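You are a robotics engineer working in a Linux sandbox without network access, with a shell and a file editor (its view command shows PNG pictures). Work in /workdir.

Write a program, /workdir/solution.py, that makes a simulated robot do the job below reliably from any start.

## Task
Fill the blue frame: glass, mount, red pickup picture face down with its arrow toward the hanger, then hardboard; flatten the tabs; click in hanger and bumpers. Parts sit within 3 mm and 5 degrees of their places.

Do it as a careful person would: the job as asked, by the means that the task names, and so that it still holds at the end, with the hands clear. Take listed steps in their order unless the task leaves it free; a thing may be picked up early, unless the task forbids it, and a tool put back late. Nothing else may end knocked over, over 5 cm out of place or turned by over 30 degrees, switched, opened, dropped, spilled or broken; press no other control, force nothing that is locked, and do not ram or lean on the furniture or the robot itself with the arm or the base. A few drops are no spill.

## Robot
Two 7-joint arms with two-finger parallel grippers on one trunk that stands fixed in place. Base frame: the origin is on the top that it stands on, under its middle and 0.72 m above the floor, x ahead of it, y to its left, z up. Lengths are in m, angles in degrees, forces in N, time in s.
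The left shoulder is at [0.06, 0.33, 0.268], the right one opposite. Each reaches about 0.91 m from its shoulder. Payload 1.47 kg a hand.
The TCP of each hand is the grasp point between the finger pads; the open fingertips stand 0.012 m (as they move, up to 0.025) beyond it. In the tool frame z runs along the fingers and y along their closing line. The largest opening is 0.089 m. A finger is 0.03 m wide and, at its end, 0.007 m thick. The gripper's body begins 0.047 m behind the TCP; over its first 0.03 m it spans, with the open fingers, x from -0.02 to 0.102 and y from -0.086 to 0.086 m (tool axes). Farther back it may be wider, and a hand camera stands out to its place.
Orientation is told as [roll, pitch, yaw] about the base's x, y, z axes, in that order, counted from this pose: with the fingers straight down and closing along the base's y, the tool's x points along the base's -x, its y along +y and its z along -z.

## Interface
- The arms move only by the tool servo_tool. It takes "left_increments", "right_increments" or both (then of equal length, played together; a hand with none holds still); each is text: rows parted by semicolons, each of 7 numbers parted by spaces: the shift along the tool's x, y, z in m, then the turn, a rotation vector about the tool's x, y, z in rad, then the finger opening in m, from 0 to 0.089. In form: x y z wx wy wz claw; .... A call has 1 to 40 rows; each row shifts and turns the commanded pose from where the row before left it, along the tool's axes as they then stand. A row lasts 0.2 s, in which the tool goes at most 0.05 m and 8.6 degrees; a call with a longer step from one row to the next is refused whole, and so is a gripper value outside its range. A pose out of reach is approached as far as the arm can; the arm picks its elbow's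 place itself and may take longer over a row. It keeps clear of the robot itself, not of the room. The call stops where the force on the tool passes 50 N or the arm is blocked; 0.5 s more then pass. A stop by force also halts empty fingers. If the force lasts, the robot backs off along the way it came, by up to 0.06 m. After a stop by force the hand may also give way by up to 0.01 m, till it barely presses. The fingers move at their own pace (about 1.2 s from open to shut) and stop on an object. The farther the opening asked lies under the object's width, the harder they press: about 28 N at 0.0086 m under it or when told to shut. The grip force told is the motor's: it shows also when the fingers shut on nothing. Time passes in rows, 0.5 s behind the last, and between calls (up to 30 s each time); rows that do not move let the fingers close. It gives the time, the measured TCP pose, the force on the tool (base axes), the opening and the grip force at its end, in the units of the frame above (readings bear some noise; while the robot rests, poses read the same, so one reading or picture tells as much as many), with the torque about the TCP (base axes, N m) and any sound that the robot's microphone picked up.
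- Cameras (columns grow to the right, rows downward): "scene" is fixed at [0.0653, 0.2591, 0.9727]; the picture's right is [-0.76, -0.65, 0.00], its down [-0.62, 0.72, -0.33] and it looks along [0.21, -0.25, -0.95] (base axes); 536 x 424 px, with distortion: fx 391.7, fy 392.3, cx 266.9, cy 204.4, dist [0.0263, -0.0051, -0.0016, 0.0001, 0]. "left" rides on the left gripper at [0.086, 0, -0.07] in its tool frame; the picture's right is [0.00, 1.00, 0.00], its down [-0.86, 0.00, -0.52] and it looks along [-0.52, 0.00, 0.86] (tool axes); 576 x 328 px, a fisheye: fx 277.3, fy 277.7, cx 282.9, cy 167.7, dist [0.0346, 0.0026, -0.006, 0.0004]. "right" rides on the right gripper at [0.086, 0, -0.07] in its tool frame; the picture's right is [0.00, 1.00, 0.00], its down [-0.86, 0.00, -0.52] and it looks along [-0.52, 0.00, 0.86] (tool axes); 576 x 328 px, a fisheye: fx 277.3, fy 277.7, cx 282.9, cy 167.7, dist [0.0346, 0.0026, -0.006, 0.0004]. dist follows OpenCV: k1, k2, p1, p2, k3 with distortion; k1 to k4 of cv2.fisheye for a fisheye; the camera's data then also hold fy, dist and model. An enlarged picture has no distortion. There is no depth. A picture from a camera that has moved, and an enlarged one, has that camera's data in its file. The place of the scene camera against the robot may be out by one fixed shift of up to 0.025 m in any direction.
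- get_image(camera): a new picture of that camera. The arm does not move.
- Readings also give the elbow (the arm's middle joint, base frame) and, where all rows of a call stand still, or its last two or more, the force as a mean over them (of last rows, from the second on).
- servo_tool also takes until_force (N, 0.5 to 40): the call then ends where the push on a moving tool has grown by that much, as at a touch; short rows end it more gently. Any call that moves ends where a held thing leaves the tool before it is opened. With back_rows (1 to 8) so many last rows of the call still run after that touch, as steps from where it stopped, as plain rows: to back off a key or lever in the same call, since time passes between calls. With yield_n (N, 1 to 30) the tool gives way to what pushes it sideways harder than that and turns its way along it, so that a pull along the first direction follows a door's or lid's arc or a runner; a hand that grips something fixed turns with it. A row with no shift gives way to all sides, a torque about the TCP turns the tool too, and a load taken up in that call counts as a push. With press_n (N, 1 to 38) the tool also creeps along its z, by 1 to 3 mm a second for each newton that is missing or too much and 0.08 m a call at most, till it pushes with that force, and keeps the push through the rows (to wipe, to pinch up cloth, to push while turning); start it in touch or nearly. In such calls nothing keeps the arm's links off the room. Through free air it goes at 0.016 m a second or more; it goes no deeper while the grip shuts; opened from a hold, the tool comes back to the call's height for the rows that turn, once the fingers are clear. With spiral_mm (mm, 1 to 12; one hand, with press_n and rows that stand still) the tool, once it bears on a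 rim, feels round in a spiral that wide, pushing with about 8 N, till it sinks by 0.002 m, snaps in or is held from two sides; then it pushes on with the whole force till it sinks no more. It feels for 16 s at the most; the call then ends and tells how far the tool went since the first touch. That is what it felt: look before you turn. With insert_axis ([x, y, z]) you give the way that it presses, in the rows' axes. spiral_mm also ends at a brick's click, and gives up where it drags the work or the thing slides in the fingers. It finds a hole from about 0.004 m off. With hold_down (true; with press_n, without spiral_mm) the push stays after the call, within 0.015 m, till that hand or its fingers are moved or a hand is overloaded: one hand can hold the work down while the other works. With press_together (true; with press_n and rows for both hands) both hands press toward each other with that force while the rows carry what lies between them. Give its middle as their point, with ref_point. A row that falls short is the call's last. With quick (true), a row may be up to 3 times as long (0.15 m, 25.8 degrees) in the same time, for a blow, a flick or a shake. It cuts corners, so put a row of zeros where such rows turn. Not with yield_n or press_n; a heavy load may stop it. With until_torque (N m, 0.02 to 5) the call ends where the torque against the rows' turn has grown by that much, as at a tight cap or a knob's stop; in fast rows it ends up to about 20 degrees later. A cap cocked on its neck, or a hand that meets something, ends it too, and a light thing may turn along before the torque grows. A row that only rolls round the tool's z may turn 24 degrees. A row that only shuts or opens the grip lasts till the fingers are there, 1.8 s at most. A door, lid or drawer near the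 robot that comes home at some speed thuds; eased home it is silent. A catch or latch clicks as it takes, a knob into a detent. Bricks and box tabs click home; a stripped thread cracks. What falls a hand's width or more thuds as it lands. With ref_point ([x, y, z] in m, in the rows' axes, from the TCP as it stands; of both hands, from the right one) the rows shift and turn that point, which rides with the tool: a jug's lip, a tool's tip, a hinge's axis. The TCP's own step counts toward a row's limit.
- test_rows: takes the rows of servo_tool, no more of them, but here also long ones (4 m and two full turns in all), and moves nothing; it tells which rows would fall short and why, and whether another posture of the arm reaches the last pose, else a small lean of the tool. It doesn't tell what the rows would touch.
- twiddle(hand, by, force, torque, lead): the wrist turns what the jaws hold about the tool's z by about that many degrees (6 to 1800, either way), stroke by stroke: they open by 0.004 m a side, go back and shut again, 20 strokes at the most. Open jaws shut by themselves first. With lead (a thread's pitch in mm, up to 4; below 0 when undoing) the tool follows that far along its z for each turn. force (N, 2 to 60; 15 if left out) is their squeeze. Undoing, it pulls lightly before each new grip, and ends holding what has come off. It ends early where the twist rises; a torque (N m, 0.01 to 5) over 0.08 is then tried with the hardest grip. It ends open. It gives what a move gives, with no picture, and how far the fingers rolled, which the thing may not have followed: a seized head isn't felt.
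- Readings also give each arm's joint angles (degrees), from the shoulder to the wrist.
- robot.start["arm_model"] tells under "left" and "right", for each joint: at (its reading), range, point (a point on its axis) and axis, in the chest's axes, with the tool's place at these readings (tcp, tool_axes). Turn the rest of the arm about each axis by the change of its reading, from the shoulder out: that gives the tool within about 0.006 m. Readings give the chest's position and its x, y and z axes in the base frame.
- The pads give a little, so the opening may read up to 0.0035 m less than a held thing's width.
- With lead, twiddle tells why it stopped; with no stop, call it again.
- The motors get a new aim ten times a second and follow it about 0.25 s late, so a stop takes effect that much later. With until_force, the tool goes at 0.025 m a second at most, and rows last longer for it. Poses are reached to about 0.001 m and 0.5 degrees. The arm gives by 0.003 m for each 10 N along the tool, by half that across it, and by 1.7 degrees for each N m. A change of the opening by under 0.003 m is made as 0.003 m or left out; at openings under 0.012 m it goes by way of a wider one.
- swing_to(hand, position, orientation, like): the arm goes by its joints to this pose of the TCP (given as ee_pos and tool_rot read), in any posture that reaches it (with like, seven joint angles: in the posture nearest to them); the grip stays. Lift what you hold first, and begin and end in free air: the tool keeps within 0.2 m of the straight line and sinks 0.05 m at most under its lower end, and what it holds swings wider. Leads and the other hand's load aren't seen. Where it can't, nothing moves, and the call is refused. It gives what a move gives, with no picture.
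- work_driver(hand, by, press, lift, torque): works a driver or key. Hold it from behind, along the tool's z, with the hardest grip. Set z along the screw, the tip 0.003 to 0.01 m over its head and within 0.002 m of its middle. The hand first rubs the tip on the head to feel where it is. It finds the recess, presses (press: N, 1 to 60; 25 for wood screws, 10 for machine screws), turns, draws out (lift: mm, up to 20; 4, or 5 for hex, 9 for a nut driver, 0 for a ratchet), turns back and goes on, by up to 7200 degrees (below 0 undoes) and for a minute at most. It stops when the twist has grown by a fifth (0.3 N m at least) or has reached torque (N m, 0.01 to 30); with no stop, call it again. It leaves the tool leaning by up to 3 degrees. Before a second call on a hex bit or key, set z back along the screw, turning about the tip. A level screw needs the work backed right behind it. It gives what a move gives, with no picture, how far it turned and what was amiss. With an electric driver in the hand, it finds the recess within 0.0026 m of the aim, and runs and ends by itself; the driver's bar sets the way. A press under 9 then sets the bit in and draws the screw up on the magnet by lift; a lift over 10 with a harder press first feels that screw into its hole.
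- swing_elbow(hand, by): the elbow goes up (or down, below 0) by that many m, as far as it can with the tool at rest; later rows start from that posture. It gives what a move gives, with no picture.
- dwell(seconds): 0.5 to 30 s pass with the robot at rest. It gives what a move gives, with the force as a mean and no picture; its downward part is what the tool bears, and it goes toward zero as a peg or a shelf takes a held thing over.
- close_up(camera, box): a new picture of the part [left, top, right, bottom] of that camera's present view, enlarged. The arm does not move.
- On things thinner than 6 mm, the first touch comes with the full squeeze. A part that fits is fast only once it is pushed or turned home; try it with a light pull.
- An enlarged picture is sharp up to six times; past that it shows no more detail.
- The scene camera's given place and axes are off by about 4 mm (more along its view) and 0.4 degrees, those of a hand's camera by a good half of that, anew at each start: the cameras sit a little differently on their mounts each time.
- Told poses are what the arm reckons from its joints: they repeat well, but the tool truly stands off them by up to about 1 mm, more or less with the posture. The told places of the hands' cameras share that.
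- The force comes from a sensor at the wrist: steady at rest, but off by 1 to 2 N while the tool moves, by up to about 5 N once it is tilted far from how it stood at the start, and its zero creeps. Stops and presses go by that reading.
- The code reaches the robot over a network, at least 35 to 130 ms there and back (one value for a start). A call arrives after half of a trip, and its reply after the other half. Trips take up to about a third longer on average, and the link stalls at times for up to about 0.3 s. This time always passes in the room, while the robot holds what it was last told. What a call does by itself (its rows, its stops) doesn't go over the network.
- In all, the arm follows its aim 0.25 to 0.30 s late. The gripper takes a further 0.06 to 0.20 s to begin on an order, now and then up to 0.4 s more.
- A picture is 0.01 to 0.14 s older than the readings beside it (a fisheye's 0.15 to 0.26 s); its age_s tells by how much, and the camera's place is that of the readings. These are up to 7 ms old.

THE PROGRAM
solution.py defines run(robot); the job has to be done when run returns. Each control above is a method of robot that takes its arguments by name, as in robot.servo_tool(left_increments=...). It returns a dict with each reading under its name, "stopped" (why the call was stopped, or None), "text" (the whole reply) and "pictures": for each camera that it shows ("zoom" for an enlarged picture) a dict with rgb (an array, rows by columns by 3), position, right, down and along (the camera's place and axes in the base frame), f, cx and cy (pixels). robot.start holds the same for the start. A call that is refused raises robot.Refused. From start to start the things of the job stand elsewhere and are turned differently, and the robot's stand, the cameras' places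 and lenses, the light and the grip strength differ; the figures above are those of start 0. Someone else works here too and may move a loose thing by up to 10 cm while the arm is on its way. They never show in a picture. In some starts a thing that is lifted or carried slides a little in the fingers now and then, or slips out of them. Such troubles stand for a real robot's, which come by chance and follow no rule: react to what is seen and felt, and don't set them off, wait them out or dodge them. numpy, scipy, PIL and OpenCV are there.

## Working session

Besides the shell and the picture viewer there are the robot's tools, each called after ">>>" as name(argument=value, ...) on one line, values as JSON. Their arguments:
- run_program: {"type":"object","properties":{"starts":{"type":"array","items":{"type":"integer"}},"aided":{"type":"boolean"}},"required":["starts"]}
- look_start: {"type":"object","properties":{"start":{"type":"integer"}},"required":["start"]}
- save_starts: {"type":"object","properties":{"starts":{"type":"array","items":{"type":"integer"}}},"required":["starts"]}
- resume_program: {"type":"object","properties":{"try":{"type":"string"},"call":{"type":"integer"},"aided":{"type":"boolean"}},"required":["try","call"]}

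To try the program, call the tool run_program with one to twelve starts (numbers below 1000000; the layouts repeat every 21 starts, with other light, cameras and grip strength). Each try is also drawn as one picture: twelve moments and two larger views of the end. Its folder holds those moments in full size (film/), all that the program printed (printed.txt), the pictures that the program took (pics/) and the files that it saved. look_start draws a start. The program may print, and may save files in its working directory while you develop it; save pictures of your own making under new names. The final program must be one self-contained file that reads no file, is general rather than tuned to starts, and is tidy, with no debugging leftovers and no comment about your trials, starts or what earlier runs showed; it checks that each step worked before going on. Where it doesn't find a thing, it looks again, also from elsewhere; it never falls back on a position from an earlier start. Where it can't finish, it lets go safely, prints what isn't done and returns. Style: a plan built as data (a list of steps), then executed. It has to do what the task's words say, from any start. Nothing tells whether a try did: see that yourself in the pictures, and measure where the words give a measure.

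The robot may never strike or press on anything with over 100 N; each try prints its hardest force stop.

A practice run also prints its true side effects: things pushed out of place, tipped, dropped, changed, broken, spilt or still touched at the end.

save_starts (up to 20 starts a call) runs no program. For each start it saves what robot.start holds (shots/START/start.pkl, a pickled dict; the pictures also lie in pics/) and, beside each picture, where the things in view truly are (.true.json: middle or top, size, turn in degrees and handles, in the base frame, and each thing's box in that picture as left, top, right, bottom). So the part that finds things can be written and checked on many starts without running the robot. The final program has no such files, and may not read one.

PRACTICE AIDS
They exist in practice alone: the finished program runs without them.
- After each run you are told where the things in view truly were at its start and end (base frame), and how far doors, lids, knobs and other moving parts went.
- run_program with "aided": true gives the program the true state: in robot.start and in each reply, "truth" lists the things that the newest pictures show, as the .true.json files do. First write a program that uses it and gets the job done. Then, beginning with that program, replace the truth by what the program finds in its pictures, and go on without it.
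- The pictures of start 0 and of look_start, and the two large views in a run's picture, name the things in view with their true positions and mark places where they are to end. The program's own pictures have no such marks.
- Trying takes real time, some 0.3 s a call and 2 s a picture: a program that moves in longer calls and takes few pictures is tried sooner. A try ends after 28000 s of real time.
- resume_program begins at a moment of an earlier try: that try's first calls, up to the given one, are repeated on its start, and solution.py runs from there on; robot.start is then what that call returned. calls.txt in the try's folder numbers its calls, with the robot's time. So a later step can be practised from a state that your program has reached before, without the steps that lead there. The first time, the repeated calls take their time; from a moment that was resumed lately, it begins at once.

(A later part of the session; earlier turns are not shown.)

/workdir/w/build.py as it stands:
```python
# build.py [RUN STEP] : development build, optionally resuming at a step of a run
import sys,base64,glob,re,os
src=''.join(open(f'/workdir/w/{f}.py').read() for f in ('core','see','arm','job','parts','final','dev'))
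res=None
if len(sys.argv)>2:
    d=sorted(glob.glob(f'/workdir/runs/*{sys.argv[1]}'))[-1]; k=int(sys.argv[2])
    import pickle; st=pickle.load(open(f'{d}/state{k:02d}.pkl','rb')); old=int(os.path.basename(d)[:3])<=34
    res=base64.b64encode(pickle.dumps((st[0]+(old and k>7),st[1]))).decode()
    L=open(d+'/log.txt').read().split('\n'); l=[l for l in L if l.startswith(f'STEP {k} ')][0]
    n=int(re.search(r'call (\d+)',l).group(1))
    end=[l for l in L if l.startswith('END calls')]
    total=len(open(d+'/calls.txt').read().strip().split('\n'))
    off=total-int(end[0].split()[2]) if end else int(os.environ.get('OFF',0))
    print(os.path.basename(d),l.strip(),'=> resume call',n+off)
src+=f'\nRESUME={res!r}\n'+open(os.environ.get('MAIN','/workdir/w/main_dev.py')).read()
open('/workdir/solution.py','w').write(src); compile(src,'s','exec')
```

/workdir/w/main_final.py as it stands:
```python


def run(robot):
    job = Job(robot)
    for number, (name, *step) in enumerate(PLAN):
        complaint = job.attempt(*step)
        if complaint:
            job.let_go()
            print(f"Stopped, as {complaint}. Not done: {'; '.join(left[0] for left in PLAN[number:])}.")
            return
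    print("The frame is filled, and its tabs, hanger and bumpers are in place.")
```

```bash
cd /workdir && ls w runs | head -100 && wc -l w/core.py w/see.py w/arm.py w/job.py w/parts.py w/final.py w/dev.py w/main_dev.py w/main_final.py w/build.py
```

```text
runs:
002_start1
004_start4
005_start4
006_start4
007_start3
007_start4
008_start4
009_start4
010_start4
011_start4
012_start4
013_start4
014_start4
015_start4
016_start4
017_start4
018_start0
018_start8
019_start11
019_start16
019_start17
019_start19
019_start23
019_start26
020_start1
020_start2
021_start0
022_start0
023_start0
024_start0
025_start0
026_start0
027_start4
028_start4
029_start4
030_start0
030_start1
030_start11
030_start16
030_start17
030_start3
030_start8
031_start44
031_start46
031_start47
031_start48
031_start49
031_start51
031_start52
031_start54
031_start55
031_start56
031_start57
031_start60
032_start0
033_start0
034_start48
034_start49
034_start51
034_start52
034_start57
034_start63
034_start64
034_start66
034_start71
034_start80
034_start82
034_start83
035_start63
036_start63

w:
a1.py
a10.py
a11.py
a12.py
a13.py
a14.py
a2.py
a3.py
a4.py
a5.py
a6.py
a7.py
a8.py
a9.py
ana1.py
ana2.py
ana3.py
ana4.py
arm.py
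arm0.py
base.py
build.py
c1.py
c2.py
cal.pkl
core.py
dev.py
  248 w/core.py
  347 w/see.py
  369 w/arm.py
  358 w/job.py
  310 w/parts.py
   75 w/final.py
   47 w/dev.py
   22 w/main_dev.py
   11 w/main_final.py
   16 w/build.py
 1803 total
```

```bash
cd /workdir && cat w/core.py w/arm.py
```

```text
import collections
import contextlib
import itertools
import math
import time

import cv2
import numpy as np
from scipy.ndimage import gaussian_filter1d, maximum_filter1d
from scipy.optimize import least_squares
from scipy.spatial.distance import cdist
from scipy.spatial.transform import Rotation

# --------------------------------------------------------------------------- poses
X, Y, Z = np.eye(3)
TOOL_DOWN = np.diag([-1.0, 1.0, -1.0])


class Trouble(Exception):
    """A step did not work."""


class NoWay(Trouble):
    """An arm cannot get to a place."""


def unit(v):
    return np.asarray(v, float) / np.linalg.norm(v)


def wrap(degrees):
    return (degrees + 180.0) % 360.0 - 180.0


def azimuth(v):
    return math.degrees(math.atan2(v[1], v[0]))


def heading(degrees):
    return np.array([math.cos(math.radians(degrees)), math.sin(math.radians(degrees)), 0.0])


def spin(vector):
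    """The rotation matrix of a rotation vector."""
    return cv2.Rodrigues(np.asarray(vector, float))[0]


def turn(axis, degrees):
    return spin(np.asarray(axis, float) * math.radians(degrees))


def rotvec(rotation):
    return Rotation.from_matrix(rotation).as_rotvec()


def pose(place=(0, 0, 0), rotation=np.eye(3)):
    result = np.eye(4)
    result[:3, :3], result[:3, 3] = rotation, place
    return result


def nudge(six):
    return pose(six[:3], spin(six[3:6]))


def inverse(a):
    return pose(-a[:3, :3].T @ a[:3, 3], a[:3, :3].T)


def apply(a, points):
    return np.asarray(points, float) @ a[:3, :3].T + a[:3, 3]


def shifted(a, by):
    return pose(a[:3, 3] + by, a[:3, :3])


def at_height(a, z):
    return pose([a[0, 3], a[1, 3], z], a[:3, :3])


def turned(a, axis, degrees, about):
    rotation = turn(axis, degrees)
    return pose(about + rotation @ (a[:3, 3] - about), rotation @ a[:3, :3])


def basis(y, z):
    """The rotation with these y and z axes."""
    return np.array([np.cross(y, z), y, z]).T


def placed(rotation, local, place):
    """The pose with this rotation that puts its own point `local` at `place`."""
    return pose(np.asarray(place, float) - rotation @ np.asarray(local, float), rotation)


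def downward(yaw, pitch=0.0, roll=0.0):
    """Fingers down, the camera looking toward `yaw`; a positive pitch steepens its view."""
    return turn(Z, yaw) @ turn(Y, pitch) @ turn(X, roll) @ TOOL_DOWN


def gap(a, b):
    """Distance and angle (degrees) between two poses."""
    return np.linalg.norm(a[:3, 3] - b[:3, 3]), math.degrees(np.linalg.norm(rotvec(a[:3, :3].T @ b[:3, :3])))


def between(a, b, step, degrees):
    """Even steps from pose a (left out) to pose b."""
    distance, angle = gap(a, b)
    count = max(1, math.ceil(distance / step - 1e-6), math.ceil(angle / degrees - 1e-6))
    whole = rotvec(a[:3, :3].T @ b[:3, :3])
    return [pose(a[:3, 3] + (b[:3, 3] - a[:3, 3]) * s, a[:3, :3] @ spin(whole * s))
            for s in np.arange(1, count + 1) / count]


# --------------------------------------------------------------------------- pictures
CAMERA_MOUNT = pose([0.086, 0.0, -0.07], turn(Y, -31.2) @ turn(Z, 90))


class View:
    """A picture with the camera that took it."""

    def __init__(self, picture, correction=np.eye(4)):
        self.rgb = np.asarray(picture["rgb"])
        axes = np.array([picture["right"], picture["down"], picture["along"]], float).T
        self.told = pose(picture["position"], Rotation.from_matrix(axes).as_matrix())
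        self.camera = self.told @ correction
        self.lens = np.array([[picture["f"], 0, picture["cx"]],
                              [0, picture.get("fy", picture["f"]), picture["cy"]], [0, 0, 1.0]])
        self.model = picture.get("model")
        self.dist = np.array(picture["dist"], float) if self.model else None
        self.free = np.ones(self.rgb.shape[:2], np.uint8)

    @property
    def eye(self):
        return self.camera[:3, 3]

    def project(self, points, camera=None):
        points = np.asarray(points, float)
        local = apply(inverse(self.camera if camera is None else camera), points.reshape(-1, 3))
        flat = local[:, :2] / np.maximum(local[:, 2:], 1e-4)
        radius = np.maximum(np.linalg.norm(flat, axis=1, keepdims=True), 1e-9)
        if self.model == "fisheye":
            angle = np.arctan(radius)
            flat = flat / radius * angle * np.polyval([*self.dist[::-1], 1], angle ** 2)
        elif self.model:
            flat = flat * np.polyval([self.dist[1], self.dist[0], 1], np.minimum(radius, 1.5) ** 2)
        return (flat * np.diag(self.lens)[:2] + self.lens[:2, 2]).reshape(points.shape[:-1] + (2,))

    def ray(self, pixels):
        pixels = np.asarray(pixels, float)
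        flat = pixels.reshape(-1, 1, 2)
        if self.model == "fisheye":
            flat = cv2.fisheye.undistortPoints(flat, self.lens, self.dist)
        else:
            flat = cv2.undistortPoints(flat, self.lens, self.dist)
        rays = np.c_[flat.reshape(-1, 2), np.ones(len(flat))] @ self.camera[:3, :3].T
        return (rays / np.linalg.norm(rays, axis=1, keepdims=True)).reshape(pixels.shape[:-1] + (3,))

    def on_plane(self, pixels, point, normal=Z):
        rays = self.ray(pixels)
        return self.eye + rays * (((point - self.eye) @ normal) / (rays @ normal))[..., None]

    def leave_out(self, balls):
        """Marks what lies behind these balls (x, y, z, radius) as unseen."""
        height, width = self.free.shape
        rays = self.ray(np.dstack(np.meshgrid(np.arange(2, width, 4), np.arange(2, height, 4))))
        middles = balls[:, :3] - self.eye
        grazing = np.sqrt(np.maximum(np.sum(middles ** 2, 1) - (balls[:, 3] + 0.003) ** 2, 0))
        self.free = cv2.resize(np.all(rays @ middles.T < grazing, axis=2).astype(np.uint8), (width, height))
        return self

    def inside(self, pixels, margin=2):
        bounded = np.clip(pixels, margin, np.array(self.free.shape[::-1]) - 1 - margin)
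        return np.all(bounded == pixels, axis=-1) & (self.free[bounded[..., 1].astype(int), bounded[..., 0].astype(int)] > 0)

    def sample(self, pixels):
        """Colours at a two-dimensional array of pixels."""
        pixels = np.asarray(pixels, np.float32)
        return cv2.remap(self.rgb.astype(np.float32), pixels[..., 0], pixels[..., 1], cv2.INTER_LINEAR,
                         borderMode=cv2.BORDER_REPLICATE)

    def scale(self, point):
        """Pixels to the metre at a point."""
        return self.lens[0, 0] / apply(inverse(self.camera), point)[2]


# --------------------------------------------------------------------------- kinematics
class Chain:
    """One arm's kinematics, from the robot's own model."""

    def __init__(self, model, chest):
        self.zero = np.array(model["at"], float)
        self.limits = np.array(model["range"], float)
        self.points = apply(chest, model["point"])
        self.axes = np.array([unit(a) for a in model["axis"]]) @ chest[:3, :3].T
        self.tool = chest @ pose(model["tcp"], Rotation.from_matrix(np.array(model["tool_axes"]).T).as_matrix())

    def forward(self, joints):
        """The tool's pose, and a point on each joint's axis with that axis."""
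        rotation, shift, points, axes = np.eye(3), np.zeros(3), [], []
        for point, axis, angle in zip(self.points, self.axes, np.radians(joints - self.zero)):
            points.append(rotation @ point + shift)
            axes.append(rotation @ axis)
            rotation = rotation @ spin(axis * angle)
            shift = points[-1] - rotation @ point
        return pose(shift, rotation) @ self.tool, np.array(points), np.array(axes)

    def solve(self, joints, target, rounds, free=np.ones(7)):
        """The least change of the free joints that reaches the target, or None."""
        joints = np.array(joints, float)
        for _ in range(rounds):
            tool, points, axes = self.forward(joints)
            error = np.r_[target[:3, 3] - tool[:3, 3], 0.3 * rotvec(target[:3, :3] @ tool[:3, :3].T)]
            if np.linalg.norm(error) < 5e-4:
                return joints
            jacobian = np.vstack([np.cross(axes, tool[:3, 3] - points).T, 0.3 * axes.T]) * free
            change = jacobian.T @ np.linalg.solve(jacobian @ jacobian.T + 1e-5 * np.eye(6), error)
            joints += np.degrees(change) * min(1.0, 0.6 / np.abs(change).max())
        return None

    def room(self, joints):
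        """Degrees left to the nearest joint limit."""
        return min((joints - self.limits[:, 0]).min(), (self.limits[:, 1] - joints).min())

    def follow(self, joints, path):
        """The postures that the servo takes along a path of poses, or None where it would fall short."""
        postures, here = [], self.forward(joints)[0]
        for target in path:
            for here in between(here, target, 0.025, 10.0):
                before, joints = joints, self.solve(joints, here, 6)
                if joints is None or self.room(joints) < 3 or np.abs(joints - before).max() > 35:
                    return None
                postures.append(joints)
        return postures

    def postures(self, target):
        """Elbow-up postures that reach a pose."""
        found = []
        wrist = apply(target, [0, 0, -0.25]) - self.points[0]
        for swivel in (0, 20, -20):
            seed = np.array([azimuth(wrist) * self.axes[0][2] - 0.8 * swivel, -10, swivel, 125, 0, 70, 0.0])
            tool = self.forward(seed)[0]
            seed[6] = np.degrees(rotvec(target[:3, :3] @ tool[:3, :3].T) @ self.forward(seed)[2][6])
            joints = self.solve(seed, target, 30, np.array([1, 1, 0, 1, 1, 1, 1.0]))
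            if joints is not None and self.room(wrap(joints)) > 4:
                found.append(wrap(joints))
        return found


# --------------------------------------------------------------------------- bulk
OPEN = 0.088
CLUTTER = 0.04
STIFFNESS = 3600
ROBOT_BODY = [(pose([0.0, 0.0, 0.05]), np.array([0.05, 0.05, 0.05])),
              (pose([-0.02, 0.0, 0.1]), np.array([0.095, 0.026, 0.011])),
              (pose([0.0, 0.0, 0.5]), np.array([0.03, 0.03, 0.5]))]
# High postures, fingers down, through which an arm swings where the straight way is barred.
HUBS = [np.array([swing, shoulder, 0, elbow, 0, 180.0 - shoulder - elbow, roll]) for swing in (0, 35, 70, 100)
        for shoulder, elbow in ((-20, 120), (-15, 85), (15, 95)) for roll in (-110, 0, 110)]
COVERS = {"bumper": np.array([[0, 0, 0.003, 0.009]]),
          "hanger": np.array([[x, 0, 0.002, 0.009] for x in (-0.016, 0, 0.016)]),
          **dict.fromkeys(THICKNESS, np.array([[x, 0, z, 0.004] for x in np.linspace(-0.09, 0.09, 9)
                                               for z in np.linspace(-0.13, 0, 7)]))}


def fingertip(opening):
    """How far the fingertips stand beyond the TCP."""
    return 0.0115 + 0.055 * (math.sqrt(1 - (opening / 0.11 - 0.148) ** 2) - 0.75)


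def fingers(opening):
    """The fingers as a shape in the tool's frame."""
    return Shape(0.01, *(slab(0.03, 0.012, -0.05, fingertip(opening), (0, side * (opening / 2 + 0.006))) for side in (1, -1)))


def mirrored(balls):
    return np.vstack([balls, np.array(balls) * [1, -1, 1, 1]])


def finger_balls(opening):
    """Balls (x, y, z, radius) in the tool's frame that cover the fingers."""
    tip, side = fingertip(opening), opening / 2
    return mirrored([(x, side + 0.0035, tip - 0.0035, 0.0035) for x in (-0.0115, -0.004, 0.004, 0.0115)] +
                    [(x, side + 0.007, tip - back, 0.008) for x in (-0.007, 0.007) for back in (0.014, 0.027, 0.04)] +
                    [(0, side + 0.018, tip - 0.058, 0.019)])


def hand_balls(opening):
    """Balls that cover the gripper's body and its camera."""
    return np.vstack([mirrored([(0, 0.035 + 0.35 * opening, -0.061, 0.02), (0, 0.025, -0.1, 0.038), (0, 0.043, -0.16, 0.013),
                                (-0.044, 0.01, -0.09, 0.017), (-0.044, 0.01, -0.11, 0.017)]),
                      [(0, 0, -0.145, 0.045), (0.091, 0, -0.077, 0.021), (0.058, 0, -0.103, 0.015)]])


def moved_balls(a, balls):
    return np.c_[apply(a, balls[:, :3]), balls[:, 3]]


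def ball_row(start, end, radius, count):
    return np.c_[np.linspace(start, end, count), np.full(count, radius)]


def ball_gap(some, others):
    return (cdist(some[:, :3], others[:, :3]) - some[:, 3:] - others[:, 3]).min()


def box_gap(balls, boxes):
    """The least gap between the balls and the boxes (pose, half size)."""
    gaps = [np.linalg.norm(np.maximum(np.abs((balls[:, :3] - at[:3, 3]) @ at[:3, :3]) - half, 0), axis=1) - balls[:, 3]
            for at, half in boxes]
    return np.min(gaps) if gaps else 1.0


def lowest_beside(balls):
    """How low the balls come to the left and right of the bench's working part."""
    return np.min((balls[:, 2] - balls[:, 3])[np.abs(balls[:, 1]) + balls[:, 3] > 0.58], initial=1.0)


# --------------------------------------------------------------------------- arms
class Arm:
    """One arm with its hand and camera."""

    def __init__(self, cell, side):
        self.cell, self.robot, self.side = cell, cell.robot, side
        start = self.robot.start
        self.chain = Chain(start["arm_model"][side], pose(start["chest position"], np.array(start["chest axes"]).T))
        self.shoulder = self.chain.points[0]
        self.sign = np.sign(self.shoulder[1])
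        self.rest = pose([0.43, 1.15 * self.shoulder[1], 0.33], downward(180))
        self.aim = self.tool
        self.opening = min(OPEN, self.width)
        self.correction = np.eye(4)
        self.holds, self.held = None, None
        self.trail = collections.deque(maxlen=8)

    # ---- readings
    def reading(self, name):
        return np.array(self.cell.readings[f"{self.side}_{name}"], float)

    @property
    def tool(self):
        angles = Rotation.from_euler("xyz", self.reading("tool_rot"), degrees=True)
        return pose(self.reading("ee_pos"), angles.as_matrix() @ TOOL_DOWN)

    @property
    def joints(self):
        return self.reading("joint angles")

    @property
    def width(self):
        return float(self.reading("grip_width"))

    @property
    def force(self):
        return self.reading("contact_force")

    @property
    def load(self):
        """Balls in the tool's frame that cover what the hand holds."""
        return moved_balls(self.held, COVERS[self.holds]) if self.holds else np.zeros((0, 4))

    @property
    def other(self):
        return self.cell.right if self is self.cell.left else self.cell.left

    # ---- planning
    def bulk(self, joints, opening):
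        """Balls that cover the upper arm, the arm from the elbow to the hand, and the fingers."""
        tool, points, axes = self.chain.forward(joints)
        along = unit(axes[4] * (axes[4] @ (points[4] - points[3])))
        upper = np.vstack([ball_row(points[0], points[2], 0.07, 5), [[*points[0], 0.095]]])
        lower = np.vstack([[[*points[3], 0.09], [*points[4], 0.07]],
                           ball_row(points[4] - 0.32 * along, points[4] - 0.07 * along, 0.065, 5),
                           ball_row(apply(tool, [0, 0, -0.25]), apply(tool, [0, 0, -0.19]), 0.052, 2),
                           moved_balls(tool, hand_balls(opening))])
        return upper, lower, moved_balls(tool, finger_balls(opening))

    def clear_of(self, opening, spare=(), load=True, other=None, margin=0.004, floor=-1.0):
        """A test of postures: is the arm off the bench, the robot and all things but the spared ones?"""
        boxes = [box for name, box in self.cell.things.items() if name not in spare]
        partner = np.vstack(self.other.bulk(*(other or (self.other.joints, self.other.opening)))[:2])
        load = self.load if load else self.load[:0]
        beside = min(0.4, lowest_beside(np.vstack(self.bulk(self.joints, opening)[:2])) - 0.02)

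        def clear(joints):
            upper, lower, tips = self.bulk(joints, opening)
            tips = np.vstack([tips, moved_balls(self.chain.forward(joints)[0], load)])
            links, outer = np.vstack([upper, lower]), np.vstack([lower, tips])
            return ((lower[:, 2] - lower[:, 3]).min() > CLUTTER and (tips[:, 2] - tips[:, 3]).min() > floor
                    and lowest_beside(links) > beside and box_gap(links, boxes) > 0.004 + margin and box_gap(tips, boxes) > margin
                    and box_gap(np.vstack([upper, outer]), ROBOT_BODY) > 0.006 and ball_gap(outer, self.cell.bases) > 0.006
                    and ball_gap(outer[2:], upper[-1:]) > -0.025 and ball_gap(np.vstack([upper, outer]), partner) > margin)
        return clear

    def can_follow(self, joints, path, clear):
        postures = self.chain.follow(joints, path)
        return postures is not None and all(map(clear, postures))

    def posture_for(self, path, clear):
        """A posture at the path's first pose from which the servo can follow it in the clear, or None."""
        for joints in self.chain.postures(path[0]):
            if clear(joints) and self.can_follow(joints, path[1:], clear):
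                return joints
        return None

    def ways_up(self, start, joints):
        """Poses over a start, with their postures, that the servo reaches in the clear."""
        near = self.clear_of(self.opening, margin=0.0)
        outward, homeward = (heading(azimuth(v)) for v in (start[:3, 3] - self.shoulder, self.rest[:3, 3] - start[:3, 3]))
        yield start, joints
        for lift in (0.04, 0.1, 0.18, 0.28):
            for way in (Z, unit(Z - start[:3, 2] + 0.8 * outward), unit(Z + 0.7 * homeward), unit(Z - 0.5 * outward)):
                postures = self.chain.follow(joints, [shifted(start, way * lift)])
                if postures and (not near(joints) or all(map(near, postures[1:]))):
                    yield shifted(start, way * lift), postures[-1]
                    break

    def route(self, target, joints):
        """Poses with their postures: one to rise to, and those to swing through till over the target; or None."""
        far = self.clear_of(self.opening, margin=0.012, floor=CLUTTER)

        def free(first, last):
            line = np.linspace(first[1], last[1], 3 + int(np.abs(last[1] - first[1]).max() / 4))
            return all(map(far, line[::-4])) and all(map(far, line))
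        outs = [out for out in self.ways_up(self.aim, self.joints) if far(out[1])]
        overs = [over for over in self.ways_up(target, joints) if far(over[1]) and self.chain.room(over[1]) > 10]
        for out, over in sorted(itertools.product(outs, overs), key=lambda pair: pair[0][0][2, 3] + pair[1][0][2, 3]):
            if free(out, over):
                return [out, over]
        hubs = [(self.chain.forward(hub)[0], hub) for hub in (*self.trail, *HUBS) if far(hub)]
        ways = [[out] for out in outs if overs]
        for way in ways:
            over = next((over for over in overs if len(way) > 1 and free(way[-1], over)), None)
            if over:
                return way + [over]
            reached = [free(way[-1], hub) for hub in hubs]
            ways += [way + [hub] for hub in itertools.compress(hubs, reached)]
            hubs = [hub for hub, taken in zip(hubs, reached) if not taken]
        return None

    # ---- moving
    def rows(self, path):
        text, here = [], self.aim
        for there in path:
            step = inverse(here) @ there
            text.append(" ".join(f"{v:.6f}" for v in (*step[:3, 3], *rotvec(step[:3, :3]), self.opening)))
            here = there
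        return {f"{self.side}_increments": "; ".join(text)}

    def steps(self, targets, step, degrees=7.5):
        path = [self.aim]
        for target in targets:
            path += between(path[-1], target, step, degrees)
        return path[1:]

    def play(self, path, **options):
        """Runs a row to each pose; gives why the servo stopped, or None."""
        for first in range(0, len(path), 40):
            rows = path[first:first + 40]
            stopped = self.cell.note(self.robot.servo_tool(**self.rows(rows), **options))
            self.aim = self.tool if stopped else rows[-1]
            if stopped:
                return stopped
        return None

    def move(self, *targets, step=0.035):
        """Moves through free air."""
        stopped = self.play(self.steps(targets, step))
        distance, angle = gap(self.tool, self.aim)
        if stopped or distance > 0.005 or angle > 2.5:
            self.aim = self.tool
            raise Trouble(f"the {self.side} hand did not get through: {stopped or 'it fell short'}")

    def settle(self, target, local):
        """Moves to a pose, and on sideways till the readings put a point of the tool where that pose has it."""
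        self.move(target, step=0.015)
        for allowed in (0.0004, 0.0005, 0.0006, 0.0007, 0.0008):
            error = (apply(target, local) - apply(self.tool, local)) * [1, 1, 0]
            if np.linalg.norm(error) < allowed:
                break
            self.move(shifted(self.aim, 0.6 * error))

    def feel(self, *targets, force=3.0, step=0.002):
        """Moves slowly till something is touched; tells whether it was."""
        stopped = self.play(self.steps(targets, step), until_force=force)
        if stopped and "as much as was asked" not in stopped:
            raise Trouble(f"the {self.side} hand was stopped: {stopped}")
        return bool(stopped)

    def press(self, force, drag=0 * Z, **options):
        """From a touch, keeps pushing straight down with a force while the tool sinks or is dragged sideways."""
        path = [shifted(self.aim, drag * share) for share in np.linspace(0, 1, 7)]
        self.play(path, press_n=force, insert_axis=(-self.aim[2, :3]).tolist(), **options)

    def bear_down(self, force):
        """From a touch, pushes straight down till the hand bears that force."""
        start = self.aim
        for _ in range(7):
            missing = min(force - self.force[2], 46 - np.linalg.norm(self.force))
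            if missing < 2 or start[2, 3] - self.aim[2, 3] > 0.025:
                break
            if self.play(self.steps([shifted(self.aim, -Z * missing / STIFFNESS)], 0.002)):
                raise Trouble(f"the {self.side} hand pushed too hard")

    def back_off(self, by):
        """Leaves a contact, in which the commanded pose may lie deeper than the tool."""
        self.play(self.steps([shifted(self.aim, by)], 0.012))
        if gap(self.tool, self.aim)[0] > 0.0015:
            self.aim = self.tool

    def grip(self, opening):
        if opening != self.opening:
            self.opening = opening
            self.play([self.aim])

    def reaches(self, *targets):
        return "fall short" not in self.robot.test_rows(**self.rows(self.steps(targets, 0.02)[:40]))["text"]

    def swing(self, target, joints):
        angles = Rotation.from_matrix(target[:3, :3] @ TOOL_DOWN.T).as_euler("xyz", degrees=True)
        self.trail.append(self.joints)
        try:
            stopped = self.cell.note(self.robot.swing_to(hand=self.side, position=target[:3, 3].tolist(),
                                                         orientation=angles.tolist(), like=joints.tolist()))
        except self.robot.Refused:
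            return False
        self.aim = self.tool if stopped else target
        if stopped:
            raise Trouble(f"the {self.side} arm was stopped: {stopped}")
        return True

    def travel(self, target, joints):
        """Goes to a pose in a given posture by a free way; tells whether there was one."""
        route = self.route(target, joints)
        if route is None:
            return False
        if route[0][0] is not self.aim:
            self.move(route[0][0])
        if not all(self.swing(*stop) for stop in route[1:]):
            return False
        if route[-1][0] is not target:
            if not self.reaches(target):
                return False
            self.move(target)
        return True

    def approach(self, options, plan, clear):
        """Goes to the start of the path that `plan` makes of the first workable option; gives that option."""
        for option in options:
            path = plan(option)
            joints = self.posture_for(path, clear)
            if joints is not None and self.travel(path[0], joints) and (len(path) == 1 or self.reaches(*path[1:])):
                return option
        raise NoWay(f"the {self.side} hand finds no free way")

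    def park(self):
        if gap(self.aim, self.rest)[0] > 0.01:
            self.approach((0, 0.05, 0.1), lambda lift: [shifted(self.rest, Z * lift)], self.clear_of(self.opening))

    # ---- looking
    def wide(self):
        time.sleep(0.25)
        return View(self.robot.get_image(camera=self.side)["pictures"][self.side], self.correction)

    def zoom(self, point, radius):
        """An enlarged picture of a ball around a point."""
        lens = self.cell.lenses[self.side]
        camera = self.tool @ CAMERA_MOUNT @ self.correction
        middle = lens.project(point, camera)
        half = np.clip(lens.lens[0, 0] * math.atan2(radius, np.linalg.norm(point - camera[:3, 3])), 28, 160)
        middle = np.clip(middle, half, np.array(lens.rgb.shape[1::-1]) - half)
        box = [int(round(v)) for v in (*(middle - half), *(middle + half))]
        time.sleep(0.25)
        return View(self.robot.close_up(camera=self.side, box=box)["pictures"]["zoom"], self.correction)

    def look(self, point, radius, distance, angles, aside=0.0):
        """Pictures a place from the first of the (yaw, pitch) that the arm can take."""
        sight = apply(CAMERA_MOUNT, np.array([aside, -0.14, 0.99]) * distance)
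        screens = np.vstack([self.cell.bases, *self.other.bulk(self.other.joints, self.other.opening)[:2]])

        def open_sight(at):
            line = ball_row(point, apply(at, CAMERA_MOUNT[:3, 3]), 0.008, 20)[2:]
            return ball_gap(line, screens) > 0 and box_gap(line, ROBOT_BODY) > 0
        self.approach(filter(open_sight, (placed(downward(*angle), sight, point) for angle in angles)), lambda at: [at],
                      self.clear_of(self.opening, margin=0.012, floor=CLUTTER))
        return self.zoom(point, radius).leave_out(np.vstack([moved_balls(self.tool, finger_balls(self.opening)), screens]))


class Cell:
    """The robot and what is known of the things around it."""

    def __init__(self, robot):
        self.robot, self.readings = robot, robot.start
        self.things = {}
        self.clicks = 0
        self.left, self.right = self.arms = Arm(self, "left"), Arm(self, "right")
        self.bases = np.vstack([ball_row(arm.shoulder * [1, 1, 0], arm.shoulder, 0.062, 10) for arm in self.arms])
        self.lenses = {side: View(robot.start["pictures"][side]) for side in ("left", "right")}

    def note(self, reply):
        self.readings = reply
        self.clicks += any(sound in str(reply.get("heard", "")) for sound in ("snap", "click"))
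        return reply["stopped"]

    def nearest_first(self, point):
        return sorted(self.arms, key=lambda arm: np.linalg.norm(point - arm.shoulder))

    def with_either_arm(self, point, action):
        """Does something at a place with the nearer arm, or with the other where that finds no way."""
        near, far = self.nearest_first(point)
        for arm in (near, far):
            with contextlib.suppress(NoWay):
                arm.other.park()
                return action(arm)
        far.park()
        return action(near)
```

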